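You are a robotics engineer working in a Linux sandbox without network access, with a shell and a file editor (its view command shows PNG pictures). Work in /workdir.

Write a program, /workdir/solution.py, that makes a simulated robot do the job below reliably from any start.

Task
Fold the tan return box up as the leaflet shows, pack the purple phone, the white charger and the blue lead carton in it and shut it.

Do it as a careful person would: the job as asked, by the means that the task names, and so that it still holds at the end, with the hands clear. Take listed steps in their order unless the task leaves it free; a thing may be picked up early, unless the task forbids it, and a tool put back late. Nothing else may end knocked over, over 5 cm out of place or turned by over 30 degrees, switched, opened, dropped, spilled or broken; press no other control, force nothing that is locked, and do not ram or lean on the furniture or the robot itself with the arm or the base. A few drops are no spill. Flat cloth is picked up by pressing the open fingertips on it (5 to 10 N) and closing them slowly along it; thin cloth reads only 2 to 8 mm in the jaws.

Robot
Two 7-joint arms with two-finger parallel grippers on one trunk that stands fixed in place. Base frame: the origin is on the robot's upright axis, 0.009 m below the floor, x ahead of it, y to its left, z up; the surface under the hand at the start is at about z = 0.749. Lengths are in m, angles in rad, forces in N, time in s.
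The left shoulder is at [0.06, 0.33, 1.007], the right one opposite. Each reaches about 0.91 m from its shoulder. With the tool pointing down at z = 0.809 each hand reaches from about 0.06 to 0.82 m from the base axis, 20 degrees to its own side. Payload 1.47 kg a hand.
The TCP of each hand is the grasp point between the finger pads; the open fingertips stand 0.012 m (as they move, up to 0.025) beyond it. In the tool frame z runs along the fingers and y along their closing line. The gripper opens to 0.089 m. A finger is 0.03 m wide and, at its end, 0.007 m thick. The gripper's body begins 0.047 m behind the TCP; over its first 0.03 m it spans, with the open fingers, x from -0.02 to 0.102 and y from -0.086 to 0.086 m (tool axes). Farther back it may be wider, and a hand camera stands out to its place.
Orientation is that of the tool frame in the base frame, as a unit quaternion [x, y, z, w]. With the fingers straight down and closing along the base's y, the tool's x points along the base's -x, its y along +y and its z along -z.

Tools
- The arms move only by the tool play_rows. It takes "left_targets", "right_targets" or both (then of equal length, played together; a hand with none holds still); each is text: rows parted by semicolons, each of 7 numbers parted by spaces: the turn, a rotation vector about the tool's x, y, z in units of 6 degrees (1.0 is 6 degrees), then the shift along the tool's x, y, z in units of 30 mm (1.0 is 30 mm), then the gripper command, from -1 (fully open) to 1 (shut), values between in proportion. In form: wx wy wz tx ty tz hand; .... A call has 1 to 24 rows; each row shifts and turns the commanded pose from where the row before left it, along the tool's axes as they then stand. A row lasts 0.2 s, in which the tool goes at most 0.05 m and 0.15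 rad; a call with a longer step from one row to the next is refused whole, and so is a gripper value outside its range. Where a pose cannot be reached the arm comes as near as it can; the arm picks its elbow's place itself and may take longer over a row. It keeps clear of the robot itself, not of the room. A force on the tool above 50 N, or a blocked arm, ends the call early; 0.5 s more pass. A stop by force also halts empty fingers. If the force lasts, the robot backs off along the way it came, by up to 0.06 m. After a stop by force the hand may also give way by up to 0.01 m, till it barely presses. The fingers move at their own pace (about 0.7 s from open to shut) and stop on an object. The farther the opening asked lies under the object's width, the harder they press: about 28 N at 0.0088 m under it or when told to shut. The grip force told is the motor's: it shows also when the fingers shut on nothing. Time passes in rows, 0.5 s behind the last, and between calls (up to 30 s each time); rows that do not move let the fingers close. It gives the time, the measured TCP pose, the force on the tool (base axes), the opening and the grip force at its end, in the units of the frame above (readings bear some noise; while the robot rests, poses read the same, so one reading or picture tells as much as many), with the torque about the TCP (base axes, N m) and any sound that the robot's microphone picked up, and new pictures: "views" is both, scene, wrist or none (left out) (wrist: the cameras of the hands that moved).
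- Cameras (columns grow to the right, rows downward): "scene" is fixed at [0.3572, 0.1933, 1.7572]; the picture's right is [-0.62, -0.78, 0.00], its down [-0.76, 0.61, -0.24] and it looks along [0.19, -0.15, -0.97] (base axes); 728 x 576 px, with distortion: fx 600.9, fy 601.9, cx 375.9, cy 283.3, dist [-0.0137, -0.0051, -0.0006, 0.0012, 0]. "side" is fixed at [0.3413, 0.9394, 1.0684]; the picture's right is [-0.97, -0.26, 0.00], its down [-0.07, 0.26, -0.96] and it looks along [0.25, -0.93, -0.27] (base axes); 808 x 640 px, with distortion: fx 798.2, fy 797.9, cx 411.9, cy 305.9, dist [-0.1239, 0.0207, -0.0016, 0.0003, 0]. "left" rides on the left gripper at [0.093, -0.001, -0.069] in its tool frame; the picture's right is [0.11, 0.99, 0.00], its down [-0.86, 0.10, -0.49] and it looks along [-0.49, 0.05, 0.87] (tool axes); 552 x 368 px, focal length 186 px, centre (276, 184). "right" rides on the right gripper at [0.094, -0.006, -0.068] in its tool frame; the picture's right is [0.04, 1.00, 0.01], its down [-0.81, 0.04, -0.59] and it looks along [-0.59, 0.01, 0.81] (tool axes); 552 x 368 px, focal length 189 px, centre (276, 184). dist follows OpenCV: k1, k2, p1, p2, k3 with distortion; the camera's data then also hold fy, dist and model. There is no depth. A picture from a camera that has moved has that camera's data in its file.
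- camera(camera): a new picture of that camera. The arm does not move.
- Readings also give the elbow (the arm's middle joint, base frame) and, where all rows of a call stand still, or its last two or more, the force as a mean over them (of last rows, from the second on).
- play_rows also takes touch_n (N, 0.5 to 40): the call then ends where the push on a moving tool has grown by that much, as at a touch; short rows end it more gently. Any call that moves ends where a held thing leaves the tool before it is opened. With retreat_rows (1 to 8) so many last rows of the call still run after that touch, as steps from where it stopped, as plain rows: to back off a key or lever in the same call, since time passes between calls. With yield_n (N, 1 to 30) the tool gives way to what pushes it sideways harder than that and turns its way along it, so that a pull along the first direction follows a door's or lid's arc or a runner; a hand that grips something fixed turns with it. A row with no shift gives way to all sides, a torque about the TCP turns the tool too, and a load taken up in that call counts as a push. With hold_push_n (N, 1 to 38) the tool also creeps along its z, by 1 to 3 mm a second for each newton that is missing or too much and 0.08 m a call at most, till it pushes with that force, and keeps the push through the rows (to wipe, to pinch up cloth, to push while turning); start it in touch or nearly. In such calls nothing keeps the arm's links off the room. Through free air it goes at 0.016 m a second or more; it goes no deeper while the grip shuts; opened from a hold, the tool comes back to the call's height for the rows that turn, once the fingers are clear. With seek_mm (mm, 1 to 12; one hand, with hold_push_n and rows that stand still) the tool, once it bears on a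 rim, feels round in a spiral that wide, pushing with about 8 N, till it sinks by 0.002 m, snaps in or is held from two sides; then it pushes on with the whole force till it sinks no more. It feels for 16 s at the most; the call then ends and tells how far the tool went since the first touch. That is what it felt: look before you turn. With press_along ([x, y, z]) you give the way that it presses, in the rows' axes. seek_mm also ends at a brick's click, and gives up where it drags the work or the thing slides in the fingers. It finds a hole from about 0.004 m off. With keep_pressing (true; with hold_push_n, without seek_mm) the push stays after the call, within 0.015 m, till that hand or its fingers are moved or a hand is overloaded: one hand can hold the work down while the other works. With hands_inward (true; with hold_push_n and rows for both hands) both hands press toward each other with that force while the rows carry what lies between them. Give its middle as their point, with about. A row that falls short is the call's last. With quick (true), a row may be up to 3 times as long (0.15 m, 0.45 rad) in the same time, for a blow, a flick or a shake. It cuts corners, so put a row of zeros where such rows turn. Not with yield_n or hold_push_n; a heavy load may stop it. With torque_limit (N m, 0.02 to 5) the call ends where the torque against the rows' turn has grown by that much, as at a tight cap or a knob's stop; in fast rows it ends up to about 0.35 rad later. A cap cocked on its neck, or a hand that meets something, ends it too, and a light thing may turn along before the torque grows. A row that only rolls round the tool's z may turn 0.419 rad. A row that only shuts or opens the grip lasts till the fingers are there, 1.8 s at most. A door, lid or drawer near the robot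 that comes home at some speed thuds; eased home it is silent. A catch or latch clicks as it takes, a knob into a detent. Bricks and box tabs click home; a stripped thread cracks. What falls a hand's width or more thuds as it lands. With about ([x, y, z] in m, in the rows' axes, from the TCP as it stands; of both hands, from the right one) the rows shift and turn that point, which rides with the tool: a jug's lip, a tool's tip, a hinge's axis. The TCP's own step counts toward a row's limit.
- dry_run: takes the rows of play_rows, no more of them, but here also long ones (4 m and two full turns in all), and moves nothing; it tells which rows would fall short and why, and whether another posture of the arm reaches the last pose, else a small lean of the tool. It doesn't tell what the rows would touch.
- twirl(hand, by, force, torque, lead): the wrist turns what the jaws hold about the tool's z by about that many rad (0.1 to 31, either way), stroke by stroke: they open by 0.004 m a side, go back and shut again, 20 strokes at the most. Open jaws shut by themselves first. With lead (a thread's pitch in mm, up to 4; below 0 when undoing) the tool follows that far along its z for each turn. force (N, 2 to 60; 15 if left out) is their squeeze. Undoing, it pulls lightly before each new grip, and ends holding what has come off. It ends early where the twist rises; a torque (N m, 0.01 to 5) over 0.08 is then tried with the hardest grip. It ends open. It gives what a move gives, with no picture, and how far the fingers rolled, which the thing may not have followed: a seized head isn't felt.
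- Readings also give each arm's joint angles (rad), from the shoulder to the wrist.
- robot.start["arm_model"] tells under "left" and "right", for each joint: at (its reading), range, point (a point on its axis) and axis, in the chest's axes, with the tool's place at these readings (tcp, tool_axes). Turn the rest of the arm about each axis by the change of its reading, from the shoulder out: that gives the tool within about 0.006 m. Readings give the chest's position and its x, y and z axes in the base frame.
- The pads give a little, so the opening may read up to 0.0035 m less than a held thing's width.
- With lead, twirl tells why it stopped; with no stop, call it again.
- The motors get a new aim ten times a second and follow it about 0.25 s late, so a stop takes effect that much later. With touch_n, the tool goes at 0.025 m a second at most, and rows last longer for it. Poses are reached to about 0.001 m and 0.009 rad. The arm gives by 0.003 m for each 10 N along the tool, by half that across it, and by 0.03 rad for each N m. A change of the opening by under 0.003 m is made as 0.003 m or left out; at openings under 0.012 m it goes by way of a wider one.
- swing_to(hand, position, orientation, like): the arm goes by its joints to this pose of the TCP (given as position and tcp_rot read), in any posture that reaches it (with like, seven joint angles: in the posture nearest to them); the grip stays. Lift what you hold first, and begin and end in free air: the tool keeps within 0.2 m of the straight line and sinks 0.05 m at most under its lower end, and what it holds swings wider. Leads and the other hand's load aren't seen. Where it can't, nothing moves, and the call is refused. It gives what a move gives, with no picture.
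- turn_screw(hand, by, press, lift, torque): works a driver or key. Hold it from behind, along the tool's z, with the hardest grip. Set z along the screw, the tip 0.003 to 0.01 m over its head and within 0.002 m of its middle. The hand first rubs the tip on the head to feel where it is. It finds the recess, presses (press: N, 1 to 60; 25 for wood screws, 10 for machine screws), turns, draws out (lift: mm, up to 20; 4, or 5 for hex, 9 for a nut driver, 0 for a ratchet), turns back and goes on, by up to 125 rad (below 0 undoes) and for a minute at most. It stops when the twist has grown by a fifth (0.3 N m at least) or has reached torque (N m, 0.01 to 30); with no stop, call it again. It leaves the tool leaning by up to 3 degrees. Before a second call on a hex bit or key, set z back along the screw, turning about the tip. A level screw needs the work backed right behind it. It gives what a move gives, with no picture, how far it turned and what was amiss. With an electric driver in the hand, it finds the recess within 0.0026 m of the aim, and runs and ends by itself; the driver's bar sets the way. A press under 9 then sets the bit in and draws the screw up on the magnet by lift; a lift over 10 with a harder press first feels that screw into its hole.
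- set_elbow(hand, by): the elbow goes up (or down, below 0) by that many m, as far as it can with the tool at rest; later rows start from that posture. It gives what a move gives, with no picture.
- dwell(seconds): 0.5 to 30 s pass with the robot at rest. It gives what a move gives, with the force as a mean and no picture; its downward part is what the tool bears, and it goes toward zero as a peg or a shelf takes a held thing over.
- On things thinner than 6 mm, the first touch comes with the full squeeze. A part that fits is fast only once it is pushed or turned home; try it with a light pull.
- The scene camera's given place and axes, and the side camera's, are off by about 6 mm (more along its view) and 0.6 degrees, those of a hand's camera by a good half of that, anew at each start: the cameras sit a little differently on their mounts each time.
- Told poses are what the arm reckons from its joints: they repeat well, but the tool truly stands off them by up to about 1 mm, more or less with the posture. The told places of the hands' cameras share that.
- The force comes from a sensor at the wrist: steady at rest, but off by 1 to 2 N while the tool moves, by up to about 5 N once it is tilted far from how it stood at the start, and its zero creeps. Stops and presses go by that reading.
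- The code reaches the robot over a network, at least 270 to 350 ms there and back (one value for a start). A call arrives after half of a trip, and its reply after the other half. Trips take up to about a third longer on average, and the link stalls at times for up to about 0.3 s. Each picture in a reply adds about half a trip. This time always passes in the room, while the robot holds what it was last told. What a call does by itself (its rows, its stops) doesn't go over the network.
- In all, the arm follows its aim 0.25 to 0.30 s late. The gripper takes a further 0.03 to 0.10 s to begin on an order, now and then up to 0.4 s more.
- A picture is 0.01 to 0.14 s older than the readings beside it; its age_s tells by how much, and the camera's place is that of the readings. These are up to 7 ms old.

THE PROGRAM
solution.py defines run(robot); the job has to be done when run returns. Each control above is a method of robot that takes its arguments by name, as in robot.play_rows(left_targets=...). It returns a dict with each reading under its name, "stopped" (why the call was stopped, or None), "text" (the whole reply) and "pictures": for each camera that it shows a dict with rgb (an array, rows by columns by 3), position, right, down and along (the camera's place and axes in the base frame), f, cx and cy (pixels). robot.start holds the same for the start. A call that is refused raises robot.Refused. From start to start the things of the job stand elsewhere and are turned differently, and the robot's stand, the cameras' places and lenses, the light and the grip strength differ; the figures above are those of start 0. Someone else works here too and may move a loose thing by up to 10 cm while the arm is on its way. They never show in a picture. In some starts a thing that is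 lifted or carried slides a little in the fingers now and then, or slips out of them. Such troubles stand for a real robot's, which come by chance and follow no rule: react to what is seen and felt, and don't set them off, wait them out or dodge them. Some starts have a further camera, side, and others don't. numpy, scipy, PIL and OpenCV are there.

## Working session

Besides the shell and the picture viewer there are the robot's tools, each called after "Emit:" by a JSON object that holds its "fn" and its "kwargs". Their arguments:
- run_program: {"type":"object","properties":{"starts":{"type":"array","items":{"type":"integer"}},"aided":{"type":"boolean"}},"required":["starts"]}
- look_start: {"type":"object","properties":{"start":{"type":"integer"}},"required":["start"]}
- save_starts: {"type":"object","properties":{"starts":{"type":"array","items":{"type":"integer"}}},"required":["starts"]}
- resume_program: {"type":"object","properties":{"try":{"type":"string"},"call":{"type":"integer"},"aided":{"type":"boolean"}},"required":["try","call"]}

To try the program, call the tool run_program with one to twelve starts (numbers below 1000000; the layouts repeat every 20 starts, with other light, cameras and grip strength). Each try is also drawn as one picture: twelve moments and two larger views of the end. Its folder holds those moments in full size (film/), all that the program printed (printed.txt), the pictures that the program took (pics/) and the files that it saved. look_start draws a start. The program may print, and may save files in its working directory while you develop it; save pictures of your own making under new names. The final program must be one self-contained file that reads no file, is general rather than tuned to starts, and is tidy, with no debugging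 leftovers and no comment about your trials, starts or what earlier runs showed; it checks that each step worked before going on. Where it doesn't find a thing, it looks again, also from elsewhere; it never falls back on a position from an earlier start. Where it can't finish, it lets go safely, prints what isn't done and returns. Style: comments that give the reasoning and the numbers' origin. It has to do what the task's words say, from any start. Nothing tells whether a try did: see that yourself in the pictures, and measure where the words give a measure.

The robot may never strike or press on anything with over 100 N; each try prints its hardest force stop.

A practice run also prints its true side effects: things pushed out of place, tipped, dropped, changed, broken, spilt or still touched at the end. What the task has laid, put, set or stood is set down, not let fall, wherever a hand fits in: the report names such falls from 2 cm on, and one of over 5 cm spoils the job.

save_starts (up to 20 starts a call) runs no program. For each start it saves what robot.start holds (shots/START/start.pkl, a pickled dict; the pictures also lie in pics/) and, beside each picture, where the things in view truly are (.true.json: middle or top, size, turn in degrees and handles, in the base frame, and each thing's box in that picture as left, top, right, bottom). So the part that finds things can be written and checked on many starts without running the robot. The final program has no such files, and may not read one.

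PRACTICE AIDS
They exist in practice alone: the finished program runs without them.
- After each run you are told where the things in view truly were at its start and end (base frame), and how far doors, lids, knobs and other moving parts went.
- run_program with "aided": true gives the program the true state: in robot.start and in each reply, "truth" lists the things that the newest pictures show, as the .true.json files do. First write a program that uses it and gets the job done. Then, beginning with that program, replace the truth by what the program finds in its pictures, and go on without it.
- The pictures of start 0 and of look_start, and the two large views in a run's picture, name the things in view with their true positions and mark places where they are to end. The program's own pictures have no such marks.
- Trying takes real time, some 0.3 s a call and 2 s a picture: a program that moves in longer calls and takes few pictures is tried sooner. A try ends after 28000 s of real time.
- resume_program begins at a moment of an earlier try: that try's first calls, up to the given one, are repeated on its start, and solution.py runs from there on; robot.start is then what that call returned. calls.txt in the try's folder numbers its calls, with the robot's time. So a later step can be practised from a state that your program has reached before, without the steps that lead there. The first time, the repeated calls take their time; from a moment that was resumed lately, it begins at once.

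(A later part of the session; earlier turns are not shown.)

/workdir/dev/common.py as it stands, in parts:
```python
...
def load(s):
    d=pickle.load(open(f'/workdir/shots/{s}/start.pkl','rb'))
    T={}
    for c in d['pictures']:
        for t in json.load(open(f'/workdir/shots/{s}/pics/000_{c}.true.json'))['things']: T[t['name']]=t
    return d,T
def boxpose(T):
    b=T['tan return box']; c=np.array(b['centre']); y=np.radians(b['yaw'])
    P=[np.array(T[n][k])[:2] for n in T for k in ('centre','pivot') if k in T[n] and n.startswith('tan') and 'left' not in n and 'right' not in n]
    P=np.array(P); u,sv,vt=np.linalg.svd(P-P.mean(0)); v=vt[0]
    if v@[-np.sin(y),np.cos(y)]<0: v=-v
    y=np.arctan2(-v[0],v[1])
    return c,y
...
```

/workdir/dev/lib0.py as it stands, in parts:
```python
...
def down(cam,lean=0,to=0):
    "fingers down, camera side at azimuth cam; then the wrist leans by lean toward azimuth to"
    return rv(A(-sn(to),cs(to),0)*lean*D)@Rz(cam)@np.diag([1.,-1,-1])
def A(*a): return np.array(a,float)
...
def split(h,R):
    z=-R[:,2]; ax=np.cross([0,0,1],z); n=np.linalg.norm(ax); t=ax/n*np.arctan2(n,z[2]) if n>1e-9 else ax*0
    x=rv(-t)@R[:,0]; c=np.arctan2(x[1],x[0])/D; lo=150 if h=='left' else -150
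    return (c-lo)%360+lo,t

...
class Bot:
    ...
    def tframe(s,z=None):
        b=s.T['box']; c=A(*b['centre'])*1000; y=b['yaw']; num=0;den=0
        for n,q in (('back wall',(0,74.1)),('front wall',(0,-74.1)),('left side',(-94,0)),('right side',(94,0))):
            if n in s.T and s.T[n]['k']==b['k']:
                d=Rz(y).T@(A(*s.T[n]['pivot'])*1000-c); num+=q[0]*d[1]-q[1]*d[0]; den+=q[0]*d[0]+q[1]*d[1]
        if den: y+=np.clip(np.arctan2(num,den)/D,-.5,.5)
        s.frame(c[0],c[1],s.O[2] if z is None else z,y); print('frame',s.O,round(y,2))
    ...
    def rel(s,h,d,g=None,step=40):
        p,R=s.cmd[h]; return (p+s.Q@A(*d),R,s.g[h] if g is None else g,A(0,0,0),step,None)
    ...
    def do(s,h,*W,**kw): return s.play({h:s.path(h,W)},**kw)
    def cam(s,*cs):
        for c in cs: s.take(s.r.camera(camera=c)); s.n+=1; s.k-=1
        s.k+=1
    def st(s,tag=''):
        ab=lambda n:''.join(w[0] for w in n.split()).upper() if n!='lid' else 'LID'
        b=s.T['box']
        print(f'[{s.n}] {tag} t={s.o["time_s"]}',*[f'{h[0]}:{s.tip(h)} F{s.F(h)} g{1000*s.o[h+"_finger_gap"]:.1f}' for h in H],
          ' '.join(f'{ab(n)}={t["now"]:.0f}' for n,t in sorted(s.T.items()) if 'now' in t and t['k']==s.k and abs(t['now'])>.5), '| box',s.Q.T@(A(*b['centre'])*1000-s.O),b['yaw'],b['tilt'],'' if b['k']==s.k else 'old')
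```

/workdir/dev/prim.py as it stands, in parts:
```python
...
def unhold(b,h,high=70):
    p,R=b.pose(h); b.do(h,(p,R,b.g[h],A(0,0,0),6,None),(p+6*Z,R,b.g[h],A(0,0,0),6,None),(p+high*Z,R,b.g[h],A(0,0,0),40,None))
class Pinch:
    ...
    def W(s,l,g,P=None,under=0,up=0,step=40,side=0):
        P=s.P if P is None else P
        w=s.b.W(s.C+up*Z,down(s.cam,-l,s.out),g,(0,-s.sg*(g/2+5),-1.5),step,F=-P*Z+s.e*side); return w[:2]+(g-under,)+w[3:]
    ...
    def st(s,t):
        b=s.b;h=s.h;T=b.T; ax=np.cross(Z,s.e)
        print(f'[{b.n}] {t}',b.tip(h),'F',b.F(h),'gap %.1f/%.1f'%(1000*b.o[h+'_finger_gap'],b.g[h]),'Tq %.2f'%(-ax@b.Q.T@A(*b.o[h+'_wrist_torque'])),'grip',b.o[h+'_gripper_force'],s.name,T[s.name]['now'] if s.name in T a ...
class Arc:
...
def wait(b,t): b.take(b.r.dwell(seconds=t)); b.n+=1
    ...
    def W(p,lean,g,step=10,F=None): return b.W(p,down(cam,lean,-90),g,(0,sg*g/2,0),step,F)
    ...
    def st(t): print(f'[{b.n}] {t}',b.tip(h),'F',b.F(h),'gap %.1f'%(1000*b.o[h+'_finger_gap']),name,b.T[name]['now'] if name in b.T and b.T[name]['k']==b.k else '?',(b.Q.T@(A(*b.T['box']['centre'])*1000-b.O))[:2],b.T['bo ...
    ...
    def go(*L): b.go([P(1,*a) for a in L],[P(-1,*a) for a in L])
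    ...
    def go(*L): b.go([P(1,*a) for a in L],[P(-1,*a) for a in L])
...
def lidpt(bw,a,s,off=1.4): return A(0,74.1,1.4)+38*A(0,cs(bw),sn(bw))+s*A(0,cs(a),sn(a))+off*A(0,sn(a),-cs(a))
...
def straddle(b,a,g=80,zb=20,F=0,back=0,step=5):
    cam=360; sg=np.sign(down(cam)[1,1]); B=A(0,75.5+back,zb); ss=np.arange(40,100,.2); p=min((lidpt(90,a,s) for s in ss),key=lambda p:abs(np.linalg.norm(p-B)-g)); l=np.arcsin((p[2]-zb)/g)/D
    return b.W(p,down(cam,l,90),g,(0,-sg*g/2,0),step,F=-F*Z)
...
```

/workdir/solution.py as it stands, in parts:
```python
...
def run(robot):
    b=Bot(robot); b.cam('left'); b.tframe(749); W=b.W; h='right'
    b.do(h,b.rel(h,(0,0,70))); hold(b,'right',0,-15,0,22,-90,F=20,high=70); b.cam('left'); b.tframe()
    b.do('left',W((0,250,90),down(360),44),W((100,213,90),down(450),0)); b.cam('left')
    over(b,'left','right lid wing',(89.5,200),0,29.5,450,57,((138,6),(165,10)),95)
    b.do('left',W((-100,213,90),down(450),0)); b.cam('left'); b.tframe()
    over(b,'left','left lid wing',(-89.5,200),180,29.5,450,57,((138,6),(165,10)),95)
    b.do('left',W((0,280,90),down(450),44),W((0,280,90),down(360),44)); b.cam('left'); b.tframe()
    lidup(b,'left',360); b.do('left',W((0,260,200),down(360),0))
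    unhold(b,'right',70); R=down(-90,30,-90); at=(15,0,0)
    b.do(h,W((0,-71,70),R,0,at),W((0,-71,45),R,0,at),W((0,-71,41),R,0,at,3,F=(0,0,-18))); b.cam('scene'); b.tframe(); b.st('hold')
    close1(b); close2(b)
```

View /workdir/dev/a.png

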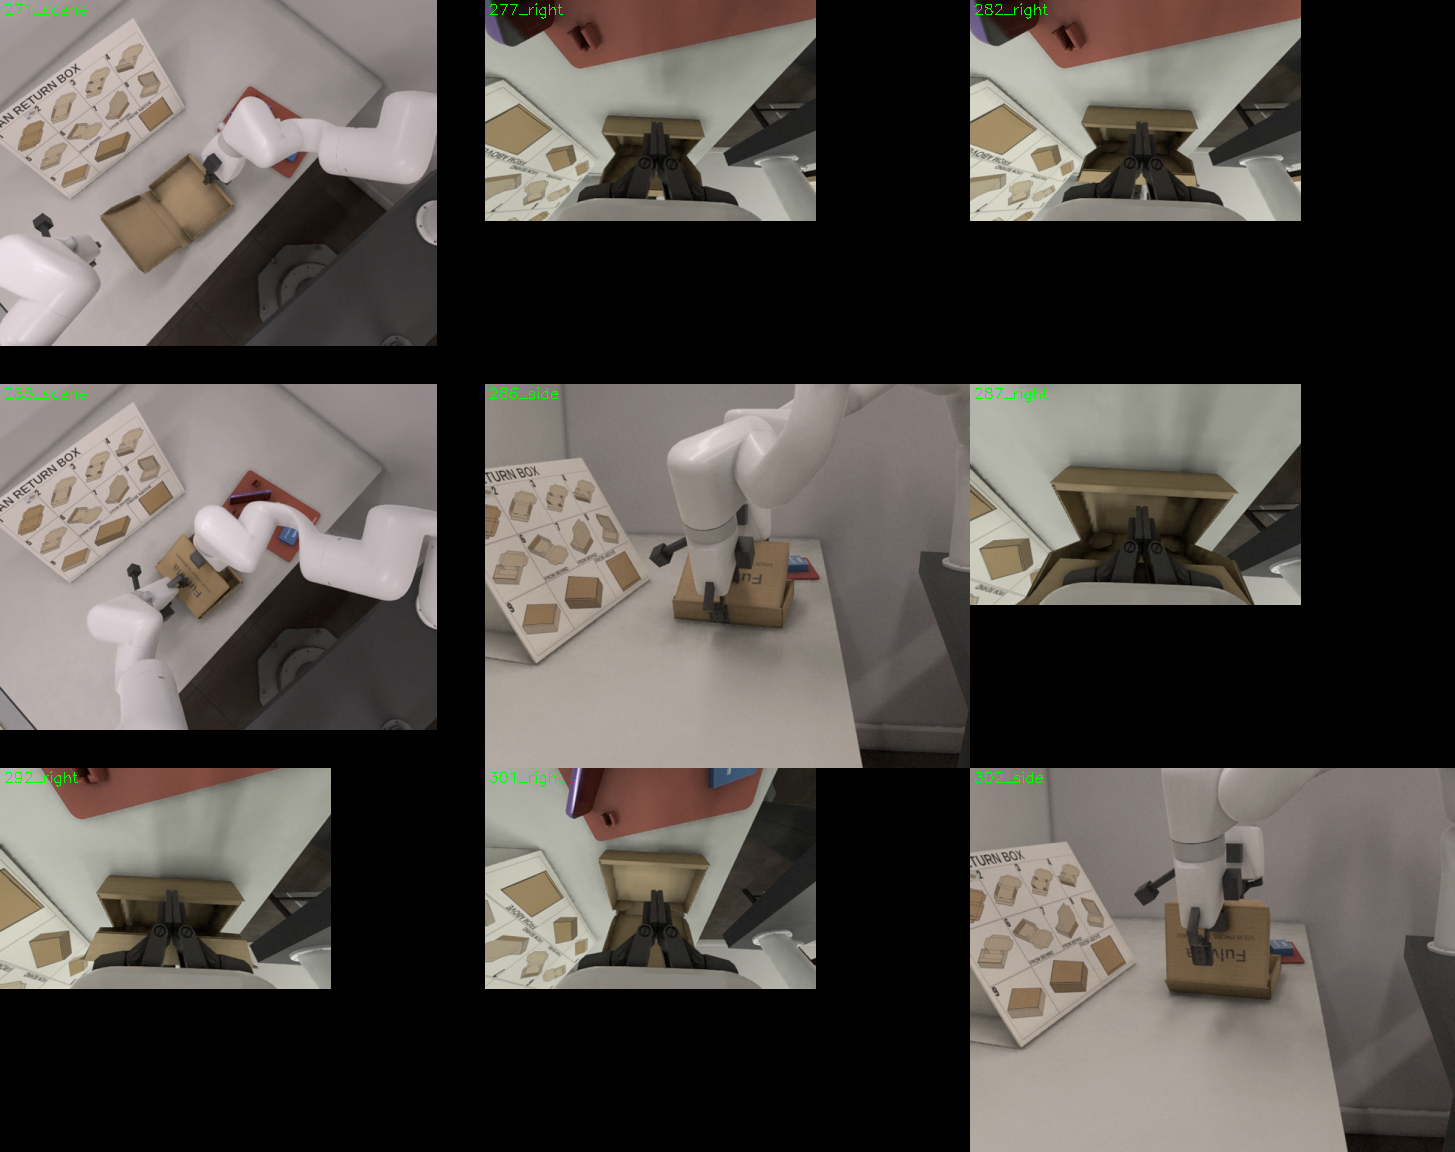

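```bash
cd /workdir && sed -n '212,218p' runs/049_start0/calls.txt; cat >> dev/prim.py <<'EOF'
def close1(b):
    h='left'; cam=360; sg=np.sign(down(cam)[1,1])
    def P(bw,a,s,lean,k=0,g=80,d=0*Z,step=15): return b.W(lidpt(bw,a,s)+d,down(cam,lean,90),g,(0,-sg*(g/2+6.5),-k),step)
    b.do(h,P(25,25,138,20,7,d=A(0,20,110),step=40),P(25,25,138,35,7,d=A(0,20,0),step=30),P(25,25,138,35,7))
    b.do(h,P(40,40,138,35,7),P(55,55,138,35,7),P(70,74,125,35),P(88,98,115,35)); b.st('98')
    b.do(h,P(90,115,100,30),P(90,130,88,25),P(90,142,81,22)); b.st('142')
    unhold(b,'right',10); b.do('right',b.W((0,-120,50),down(-90,30,-90),0))
    b.do(h,P(90,152,76,28),straddle(b,162,back=3)); b.st('162')
    R=lambda v,z,F=0,step=5:b.W((0,v,z),down(-90,30,-90),0,(-15,0,0),step,F=(0,F,0))
    b.do('right',R(-95,22,step=20),R(-72.5,22,3)); b.st('pushed')
def close2(b):
    h='left'; b.O=b.O+b.Q@A(0,3,0)
    R=lambda v,z,F=0,step=5,lean=3:b.W((0,v,z),down(-90,lean,-90),0,(-15,0,0),step,F=(0,F,0))
    b.do('right',R(-100,25,step=20,lean=30),R(-100,60,step=20),R(-85,60),R(-76.4,50.6,4)); b.st('70')
    b.do('right',R(-67.5,45.8,4),R(-62,44.4,4)); b.st('103'); b.cam('right')
    for a,v in ((168,-62.5),(172,-64),(175,-65)):
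        b.go([straddle(b,a,F=8,step=2)],[R(v,43,3)]); b.st(a)
    b.do('right',R(-75,44),R(-100,50)); b.st('out'); b.cam('right')
    b.do('right',R(-100,70),R(-45,70)); 
    for z in (48,44,41,39): b.do('right',R(-45,z,step=2)); b.st(z)
    b.do(h,straddle(b,170,88,back=8),b.rel(h,(0,20,80),88)); b.st('L off'); wait(b,5); b.do('right',R(-45,70),R(-150,120,step=30)); b.cam('right','side'); b.st('free'); wait(b,20); b.st('later')
EOF
cat > dev/e2.py <<'EOF'
def run(robot):
    b=Bot(robot); b.cam('scene'); b.tframe(749); W=b.W; h='right'
    close1(b); close2(b)
EOF
sed -i "s/if 'now' in t and t\['k'\]==s.k and abs(t\['now'\])>.5)/if 'now' in t and t['k']==s.k and abs(t['now'])>.5 and ab(n) not in getattr(s,'hide',()))/" dev/lib0.py
sed -i "s/^    close1(b); close2(b)/    b.hide=('FW','IW','WT','LBE','RBE','LS','RS'); close1(b); close2(b)/" dev/e2.py
cat dev/lib0.py dev/prim.py dev/e2.py > solution.py
```

```text
212 477.6 s play_rows
213 482.8 s play_rows
214 483.1 s camera
215 486.0 s play_rows
216 490.3 s play_rows
217 492.6 s play_rows
218 494.5 s play_rows
```

```bash
cd /workdir && cat > dev/e2.py <<'EOF'
def run(robot):
    b=Bot(robot); b.cam('scene'); b.tframe(749); W=b.W; h='right'; R=down(-90,30,-90); at=(15,0,0)
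    b.do(h,W((0,-71,70),R,0,at),W((0,-71,45),R,0,at),W((0,-71,41),R,0,at,3,F=(0,0,-18))); b.cam('scene'); b.tframe(); b.st('hold')
    b.hide=('FW','IW','WT','LBE','RBE','LS','RS'); close1(b); close2(b)
EOF
cat dev/lib0.py dev/prim.py dev/e2.py > solution.py
```

```text
(no output)
```

Emit:
{"fn": "resume_program", "kwargs": {"try": "049_start0", "call": 212, "aided": true}}

```text
start 0: the program ran to its end; ended at 558 s after 30 calls; force stops 0; side effects: none; picture: runs/050_start0/film.png
truly, at the start (base frame, m): tan return box middle [0.558, 0.165, 0.751], turned 2.0 degrees; purple phone middle [0.631, -0.121, 0.784], turned 4.0 degrees; tan return box inside top [0.558, 0.166, 0.752], turned 2.0 degrees; white charger middle [0.559, -0.155, 0.766], turned 148.0 degrees; blue lead carton middle [0.484, -0.155, 0.765], turned 112.0 degrees; tan return box back wall middle [0.555, 0.258, 0.751], turned to -0.0 degrees (shut 90.0, open 0.0); tan return box right back ear middle [0.668, 0.26, 0.751], turned to 0.0 degrees (shut 90.0, open 0.0); tan return box lid middle [0.553, 0.346, 0.751], turned to 0.0 degrees (shut 90.0, open 0.0); tan return box right lid wing middle [0.656, 0.351, 0.751], turned to 0.0 degrees (shut 90.0, open 0.0); tan return box right side middle [0.671, 0.168, 0.751], turned to 0.0 degrees (shut 90.0, open 0.0); tan return box left back ear middle [0.443, 0.254, 0.751], turned to 0.0 degrees (shut 90.0, open 0.0); red job board middle [0.564, -0.139, 0.762], turned -74.0 degrees; tan return box left lid wing middle [0.449, 0.345, 0.751], turned to 0.0 degrees (shut 90.0, open 0.0); tan return box lid flap middle [0.55, 0.429, 0.751], turned to 0.0 degrees (shut 90.0, open 0.0); tan return box left side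 middle [0.445, 0.161, 0.751], turned to 0.0 degrees (shut 90.0, open 0.0); tan return box front wall middle [0.561, 0.071, 0.751], turned to -0.0 degrees (shut 90.0, open 0.0)
truly, at the end (base frame, m): tan return box middle [0.548, 0.156, 0.751], turned 1.0 degrees; purple phone middle [0.631, -0.121, 0.784], turned 4.0 degrees; tan return box inside top [0.548, 0.158, 0.752], turned 1.0 degrees; white charger middle [0.559, -0.155, 0.766], turned 148.0 degrees; blue lead carton middle [0.484, -0.155, 0.765], turned 112.0 degrees; tan return box back wall middle [0.546, 0.232, 0.77], turned to 86.6 degrees (shut 90.0, open 0.0); tan return box lid middle [0.548, 0.164, 0.789], turned to 93.0 degrees (shut 90.0, open 0.0); tan return box left back ear middle [0.475, 0.226, 0.769], turned to 89.3 degrees (shut 90.0, open 0.0); tan return box right back ear middle [0.619, 0.229, 0.77], turned to 89.2 degrees (shut 90.0, open 0.0); tan return box wall top middle [0.549, 0.085, 0.789], turned to 85.2 degrees (shut 90.0, open 0.0); tan return box right lid wing middle [0.635, 0.163, 0.775], turned to 97.3 degrees (shut 90.0, open 0.0); tan return box left lid wing middle [0.459, 0.159, 0.775], turned to 93.3 degrees (shut 90.0, open 0.0); tan return box front wall middle [0.549, 0.082, 0.77], turned to 89.2 degrees (shut 90.0, open 0.0); tan return box lid flap middle [0.549, 0.094, 0.775], turned to 86.0 degrees (shut 90.0, open 0.0); tan return box inner wall middle [0.549, 0.089, 0.771], turned to 93.7 degrees (shut 90.0, open 0.0); tan return box left side middle [0.454, 0.154, 0.77], turned to 91.8 degrees (shut 90.0, open 0.0)
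truly, parts that move: tan return box back wall turns from 90 (shut) to 0 (open) degrees: -0 at the start, -0 to 90.7 on the way, 86.6 at the end; tan return box right back ear turns from 90 (shut) to 0 (open) degrees: 0 at the start, 0 to 90.1 on the way, 89.2 at the end; tan return box lid turns from 90 (shut) to 0 (open) degrees: 0 at the start, 0 to 93 on the way, 93 at the end; tan return box right lid wing turns from 90 (shut) to 0 (open) degrees: 0 at the start, 0 to 172 on the way, 97.3 at the end; tan return box right side turns from 90 (shut) to 0 (open) degrees: 0 at the start, 0 to 88.9 on the way, 88.9 at the end; tan return box left back ear turns from 90 (shut) to 0 (open) degrees: 0 at the start, 0 to 90.8 on the way, 89.3 at the end; tan return box left lid wing turns from 90 (shut) to 0 (open) degrees: 0 at the start, 0 to 165.6 on the way, 93.3 at the end; tan return box lid flap turns from 90 (shut) to 0 (open) degrees: 0 at the start, -9.2 to 99 on the way, 86 at the end
=94 LID=70 LF=51 RLW=98 | box [-0. -1.  2.] 1.0 0 
[10] pushed t=500.2 l:[ 0.9 45.4 40.6] F[0.  2.2 0.6] g79.9 r:[ -0.6 -83.8  15.3] F[ 0.1 -1.6  0.3] g0.0 BW=91 LLW=94 LID=72 LF=51 RLW=98 | box [0.1 5.  2. ] 1.0 0 
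[11] 70 t=503.5 l:[ 0.8 42.5 41.3] F[-0.4  2.1  1.6] g80.5 r:[ -0.7 -88.2  50.5] F[ 0.3 -2.7 -0.1] g0.0 BW=90 LLW=94 LID=72 LF=73 RLW=98 | box [0.1 1.  2. ] 1.0 0 
[12] 103 t=505.5 l:[ 0.8 43.1 41.2] F[-1.   3.8  2.5] g80.9 r:[ -1.  -74.7  44.3] F[ 0.8 -3.7  0. ] g0.0 BW=87 LLW=94 LID=75 LF=97 RLW=98 | box [0.1 2.  2. ] 1.0 0 
[14] 168 t=508.2 l:[ 0.9 42.  35.6] F[0.3 4.2 4.8] g81.5 r:[ -1.8 -75.6  41.9] F[-0.5 -3.3 -0.1] g0.0 BW=86 LLW=94 LID=84 LF=93 RLW=98 | box [0.1 2.  2. ] 1.0 0 
[15] 172 t=509.8 l:[ 0.7 40.9 33. ] F[1.3 3.  3.6] g81.5 r:[ -1.6 -76.5  42.6] F[-0.5 -2.7 -0.1] g0.0 BW=86 LLW=94 LID=87 LF=89 RLW=98 | box [0.1 2.  2. ] 1.0 0 
[16] 175 t=511.2 l:[ 0.1 39.3 30.9] F[-0.6  3.1  5.1] g81.5 r:[ -0.8 -77.   43.4] F[-0.5 -1.  -0.2] g0.0 BW=86 LLW=93 LID=89 LF=88 RLW=98 | box [0.1 1.  2. ] 1.0 0 
   stopped: stopped in row 3 (left hand): the held thing left the tool; the commanded pose is now the measured one
[18] out t=514.8 l:[-2.5 37.9 29.2] F[-0.3  0.9  0.5] g79.9 r:[  -0.3 -115.1   48.8] F[-0.3 -0.2 -0.1] g0.0 BW=86 LLW=93 LID=92 LF=87 RLW=97 | box [-2. -5.  2.] 1.0 0 
[21] 48 t=522.2 l:[-2.5 38.  29.2] F[0.  0.6 0.4] g79.9 r:[  0.1 -59.5  46.6] F[-0.4 -0.4  0. ] g0.0 BW=86 LLW=93 LID=92 LF=87 RLW=97 | box [-2. -5.  2.] 1.0 0 
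[22] 44 t=523.5 l:[-2.5 38.  28.9] F[ 0.1  0.7 -0.1] g79.9 r:[  0.2 -60.   43.4] F[ 0.4 -0.   1.7] g0.0 BW=87 LLW=93 LID=92 LF=86 RLW=97 | box [-2.1 -6.   2. ] 1.0 0 
[23] 41 t=524.8 l:[-2.5 38.  29.1] F[ 0.1  0.8 -0.2] g79.9 r:[  0.1 -60.2  42.1] F[-1.3 -1.   4.3] g0.0 BW=87 LLW=93 LID=93 LF=86 RLW=97 | box [-2.1 -6.   2. ] 1.0 0 
[24] 39 t=525.8 l:[-2.6 37.9 29.1] F[0.1 0.7 0. ] g79.9 r:[  0.1 -60.1  42. ] F[-2.6 -1.8  7. ] g0.0 BW=87 LLW=93 LID=93 LF=86 RLW=97 | box [-2.1 -6.   2. ] 1.0 0 
[25] L off t=527.5 l:[ -3.   59.3 111.4] F[-0.1  0.8 -0.6] g88.1 r:[  0.2 -60.   41.9] F[-2.  -1.4  6.6] g0.0 BW=87 LLW=93 LID=93 LF=86 RLW=97 | box [-2.1 -6.   2. ] 1.0 0 
[29] free t=536.5 l:[ -2.8  58.6 111.3] F[ 0.4  0.7 -0.3] g88.1 r:[  -0.4 -165.1  118.4] F[-0.3 -0.4 -0.1] g0.0 BW=87 LLW=93 LID=93 LF=86 RLW=97 | box [-2.1 -6.   2. ] 1.0 0 
[30] later t=558.3 l:[ -2.9  59.  111.3] F[ 0.4  0.5 -0.5] g88.1 r:[  -0.4 -165.   118.5] F[-0.4 -0.3 -0.2] g0.0 BW=87 LLW=93 LID=93 LF=86 RLW=97 | box [-2.1 -6.   2. ] 1.0 0
```

```bash
cd /workdir; ./p 100 | head -12 | cut -c1-220; python3 -c "
import pickle
for o,c,p,k in pickle.load(open('runs/050_start0/log.pkl','rb')):
    print([l for l in o['text'].split('\n') if 'heard' in l or 'sound' in l],end='')
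print(o.keys())
"; ./v - 'pics.*(right|side)' 2 .8
```

```text
runs/002_start0/
<class 'list'> [{'name': 'tan return box', 'centre': [0.558, 0.165, 0.751], 'size': [0.188, 0.148, 0.003], 'yaw': 2.0, 'tilt': 0, 'foot_top_z': [0.749, 0.752]}, {'name': 'purple phone', 'centre': [0.631, -0.121, 0.784], 
['Refused', '__class__', '__copy__', '__deepcopy__', '__delattr__', '__dict__', '__dir__', '__doc__', '__eq__', '__firstlineno__', '__format__', '__ge__', '__getattr__', '__getattribute__', '__getstate__', '__gt__', '__h
[1] free t=2.3 l: [0.5503 0.5195 0.8498] F[ 0.3 -0.2  0. ] gap 0.0888 r: [ 0.4435 -0.1327  1.0163] F[ 0.1  0.2 -0.1] gap 0.0888
[-0.0031 -0.0032  0.0023]
time_s: 2.3
left_position: [0.5503, 0.5195, 0.8498]
left_tcp_rot: [-0.343, 0.939, -0.002, -0.001]
left_wrist_force: [0.3, -0.2, 0.0]
left_wrist_torque: [0.02, 0.03, 0.0]
left_finger_gap: 0.0888
left_gripper_force: 0.0
[][][][][][][][][][][][][][][][][][][][][]dict_keys(['stopped', 'text', 'time_s', 'left_position', 'left_tcp_rot', 'left_wrist_force', 'left_wrist_torque', 'left_finger_gap', 'left_gripper_force', 'left_joint angles', 'left_elbow', 'right_position', 'right_tcp_rot', 'right_wrist_force', 'right_wrist_torque', 'right_finger_gap', 'right_gripper_force', 'right_joint angles', 'right_elbow', "right joints allow a turn about the tool's z of", 'chest position', 'chest axes', 'truth'])
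4 (1024, 1292, 3)
```

View /workdir/dev/a.png

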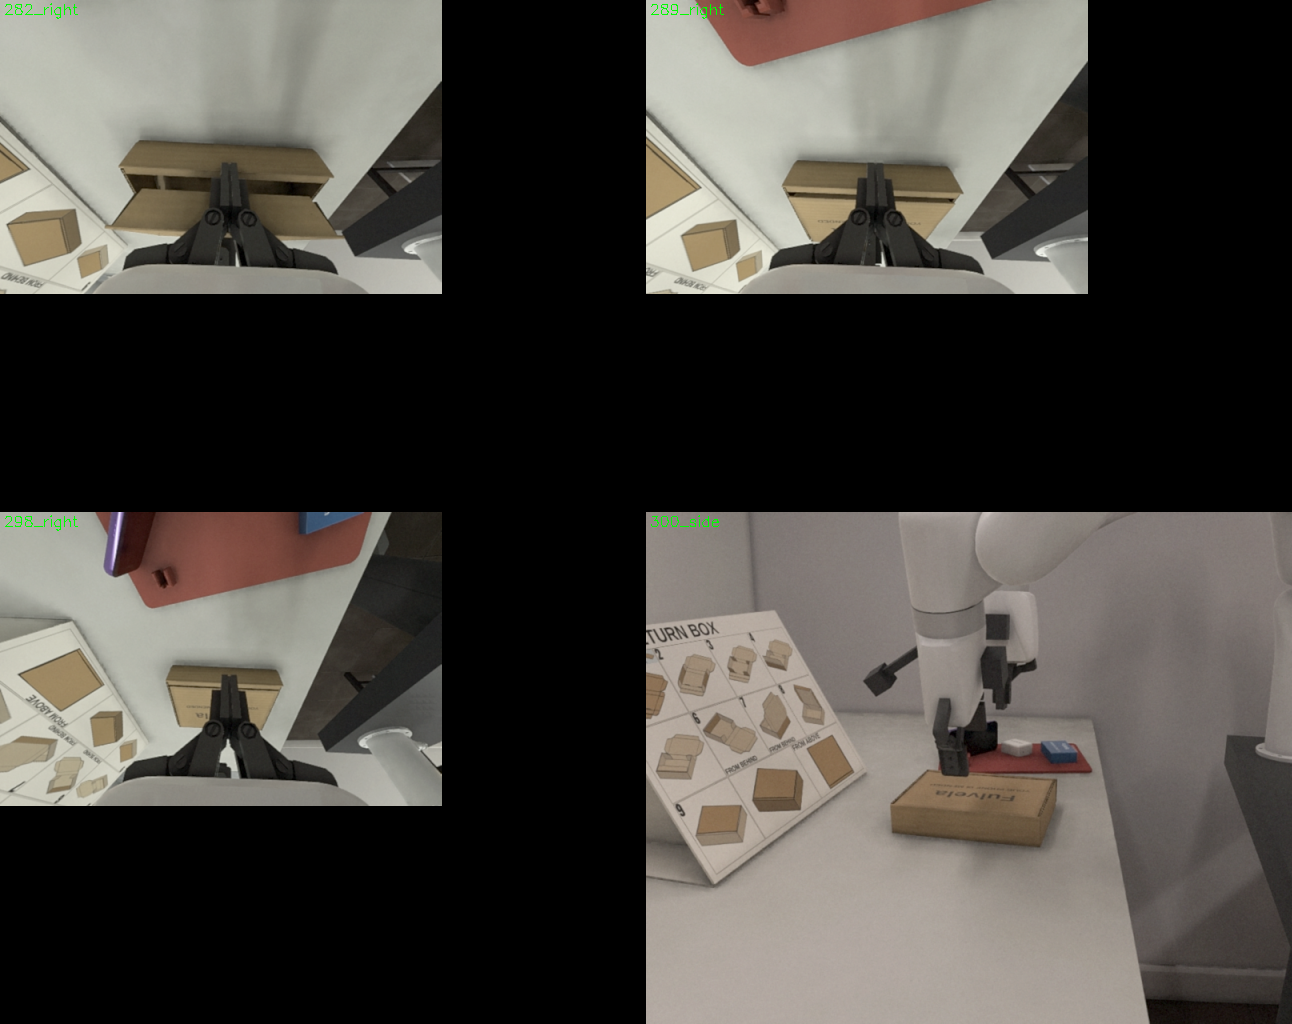

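```bash
cd /workdir && cat dev/common.py dev/top.py; cat p
```

```text
import pickle,cv2,numpy as np,json
def load(s):
    d=pickle.load(open(f'/workdir/shots/{s}/start.pkl','rb'))
    T={}
    for c in d['pictures']:
        for t in json.load(open(f'/workdir/shots/{s}/pics/000_{c}.true.json'))['things']: T[t['name']]=t
    return d,T
def boxpose(T):
    b=T['tan return box']; c=np.array(b['centre']); y=np.radians(b['yaw'])
    P=[np.array(T[n][k])[:2] for n in T for k in ('centre','pivot') if k in T[n] and n.startswith('tan') and 'left' not in n and 'right' not in n]
    P=np.array(P); u,sv,vt=np.linalg.svd(P-P.mean(0)); v=vt[0]
    if v@[-np.sin(y),np.cos(y)]<0: v=-v
    y=np.arctan2(-v[0],v[1])
    return c,y
def Rz(y): return np.array([[np.cos(y),-np.sin(y),0],[np.sin(y),np.cos(y),0],[0,0,1]])
def project(p,P):
    d=np.asarray(P)-p['position']
    z=d@p['along']; x=d@p['right']/z; y=d@p['down']/z
    if 'dist' in p:
        k1,k2,p1,p2,k3=p['dist']; r=x*x+y*y; g=1+k1*r+k2*r*r+k3*r**3
        x,y=x*g+2*p1*x*y+p2*(r+2*x*x),y*g+p1*(r+2*y*y)+2*p2*x*y
    return np.stack([p['cx']+p['f']*x,p['cy']+p.get('fy',p['f'])*y],-1)
from common import *
res=0.003
Y,X=np.meshgrid(np.arange(0.7,-0.8,-res),np.arange(1.2,0.0,-res))
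ims=[]
for s in range(20):
    d,T=load(s); c,y=boxpose(T)
    P=np.stack([X,Y,0*X+c[2]],-1)
    p=d['pictures']['scene']; uv=project(p,P).astype(np.float32)
    im=cv2.remap(p['rgb'],uv[...,0],uv[...,1],cv2.INTER_LINEAR)[...,::-1].copy()
    px=lambda x,y:(int((0.7-y)/res),int((1.2-x)/res))
    for sy in (.33,-.33): cv2.circle(im,px(.06,sy),4,(0,255,0),-1); cv2.circle(im,px(.06,sy),int(.715/res),(0,255,0),1)
    cv2.putText(im,str(s),(5,25),0,1,(0,255,255),2); ims.append(im)
cv2.imwrite('a.png',np.vstack([np.hstack(ims[i*4:i*4+4]) for i in range(5)]))
#!/bin/bash
cd /workdir; d=$(ls -d runs/*/ | tail -${1:-1} | head -1); echo $d; cut -c1-220 ${d}printed.txt | grep -v '^ *$'
```

```bash
cd /workdir/dev && python3 top.py && python3 -c "
import cv2
im=cv2.imread('a.png'); print(im.shape); cv2.imwrite('a.png',cv2.resize(im,None,fx=.9,fy=.9,interpolation=cv2.INTER_AREA))
from common import *
np.set_printoptions(precision=3,suppress=True,linewidth=200)
for s in range(20):
    d,T=load(s); c,y=boxpose(T); B=T.get('red job board',{})
    print(s,c,round(np.degrees(y)),B.get('centre'),B.get('yaw'),B.get('size'),[ (k, p['rgb'].shape[:2],round(p['f']),'dist' in p) for k,p in d['pictures'].items() if k!='side'])
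"
```

```text
(2000, 2000, 3)
0 [0.558 0.165 0.751] 2 [0.564, -0.139, 0.762] -74.0 [0.177, 0.256, 0.026] [('scene', (576, 728), 601, True), ('right', (368, 552), 189, False), ('left', (368, 552), 186, False)]
1 [0.641 0.061 0.735] -9 [0.61, -0.296, 0.747] 62.0 [0.188, 0.271, 0.027] [('scene', (576, 728), 688, True), ('right', (368, 552), 195, False), ('left', (368, 552), 185, False)]
2 [ 0.55  -0.043  0.736] -33 [0.446, -0.293, 0.749] 53.0 [0.195, 0.282, 0.028] [('scene', (576, 728), 703, True), ('right', (368, 552), 180, False), ('left', (368, 552), 207, False)]
3 [0.493 0.035 0.751] -25 [0.579, -0.287, 0.763] 75.0 [0.185, 0.267, 0.027] [('scene', (576, 728), 561, True), ('right', (368, 552), 172, False), ('left', (368, 552), 185, False)]
4 [0.631 0.17  0.735] 11 [0.719, -0.139, 0.745] 109.0 [0.168, 0.243, 0.024] [('scene', (576, 728), 660, True), ('right', (368, 552), 187, False), ('left', (368, 552), 181, False)]
5 [0.626 0.168 0.746] -2 [0.707, -0.138, 0.758] 108.0 [0.187, 0.27, 0.027] [('scene', (576, 728), 544, True), ('right', (368, 552), 175, False), ('left', (368, 552), 190, False)]
6 [0.503 0.136 0.735] 34 None None None [('scene', (576, 728), 718, True), ('right', (368, 552), 201, False), ('left', (368, 552), 187, False)]
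7 [ 0.518 -0.188  0.743] -29 None None None [('scene', (576, 728), 617, True), ('right', (368, 552), 165, False), ('left', (368, 552), 167, False)]
8 [0.51  0.053 0.732] 29 [0.41, -0.241, 0.743] 44.0 [0.173, 0.25, 0.025] [('scene', (576, 728), 627, True), ('right', (368, 552), 196, False), ('left', (368, 552), 181, False)]
9 [0.559 0.057 0.748] 23 [0.683, -0.289, 0.759] 28.0 [0.178, 0.257, 0.026] [('scene', (576, 728), 551, True), ('right', (368, 552), 178, False), ('left', (368, 552), 178, False)]
10 [0.518 0.206 0.751] 23 [0.562, -0.19, 0.763] 67.0 [0.187, 0.27, 0.027] [('scene', (576, 728), 597, True), ('right', (368, 552), 196, False), ('left', (368, 552), 192, False)]
11 [0.473 0.206 0.745] 13 None None None [('scene', (576, 728), 618, True), ('right', (368, 552), 189, False), ('left', (368, 552), 200, False)]
12 [0.647 0.252 0.737] 10 [0.674, -0.187, 0.749] -88.0 [0.185, 0.267, 0.027] [('scene', (576, 728), 583, True), ('right', (368, 552), 194, False), ('left', (368, 552), 196, False)]
13 [0.521 0.13  0.732] 22 [0.504, -0.26, 0.745] -12.0 [0.19, 0.275, 0.028] [('scene', (576, 728), 754, True), ('right', (368, 552), 204, False), ('left', (368, 552), 167, False)]
14 [ 0.616 -0.061  0.743] 27 [0.57, -0.365, 0.754] 112.0 [0.169, 0.244, 0.024] [('scene', (576, 728), 509, True), ('right', (368, 552), 184, False), ('left', (368, 552), 181, False)]
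15 [ 0.597 -0.111  0.745] -1 [0.62, -0.413, 0.755] -118.0 [0.168, 0.242, 0.024] [('scene', (576, 728), 564, True), ('right', (368, 552), 189, False), ('left', (368, 552), 170, False)]
16 [0.558 0.252 0.741] -7 [0.548, -0.152, 0.752] -144.0 [0.167, 0.242, 0.024] [('scene', (576, 728), 670, True), ('right', (368, 552), 180, False), ('left', (368, 552), 176, False)]
17 [0.573 0.078 0.732] 9 None None None [('scene', (576, 728), 637, True), ('right', (368, 552), 168, False), ('left', (368, 552), 167, False)]
18 [0.558 0.144 0.734] 57 [0.577, -0.179, 0.745] 59.0 [0.17, 0.246, 0.025] [('scene', (576, 728), 575, True), ('right', (368, 552), 204, False), ('left', (368, 552), 203, False)]
19 [0.678 0.039 0.746] 40 [0.68, -0.244, 0.757] 107.0 [0.175, 0.253, 0.025] [('scene', (576, 728), 539, True), ('right', (368, 552), 199, False), ('left', (368, 552), 208, False)]
```

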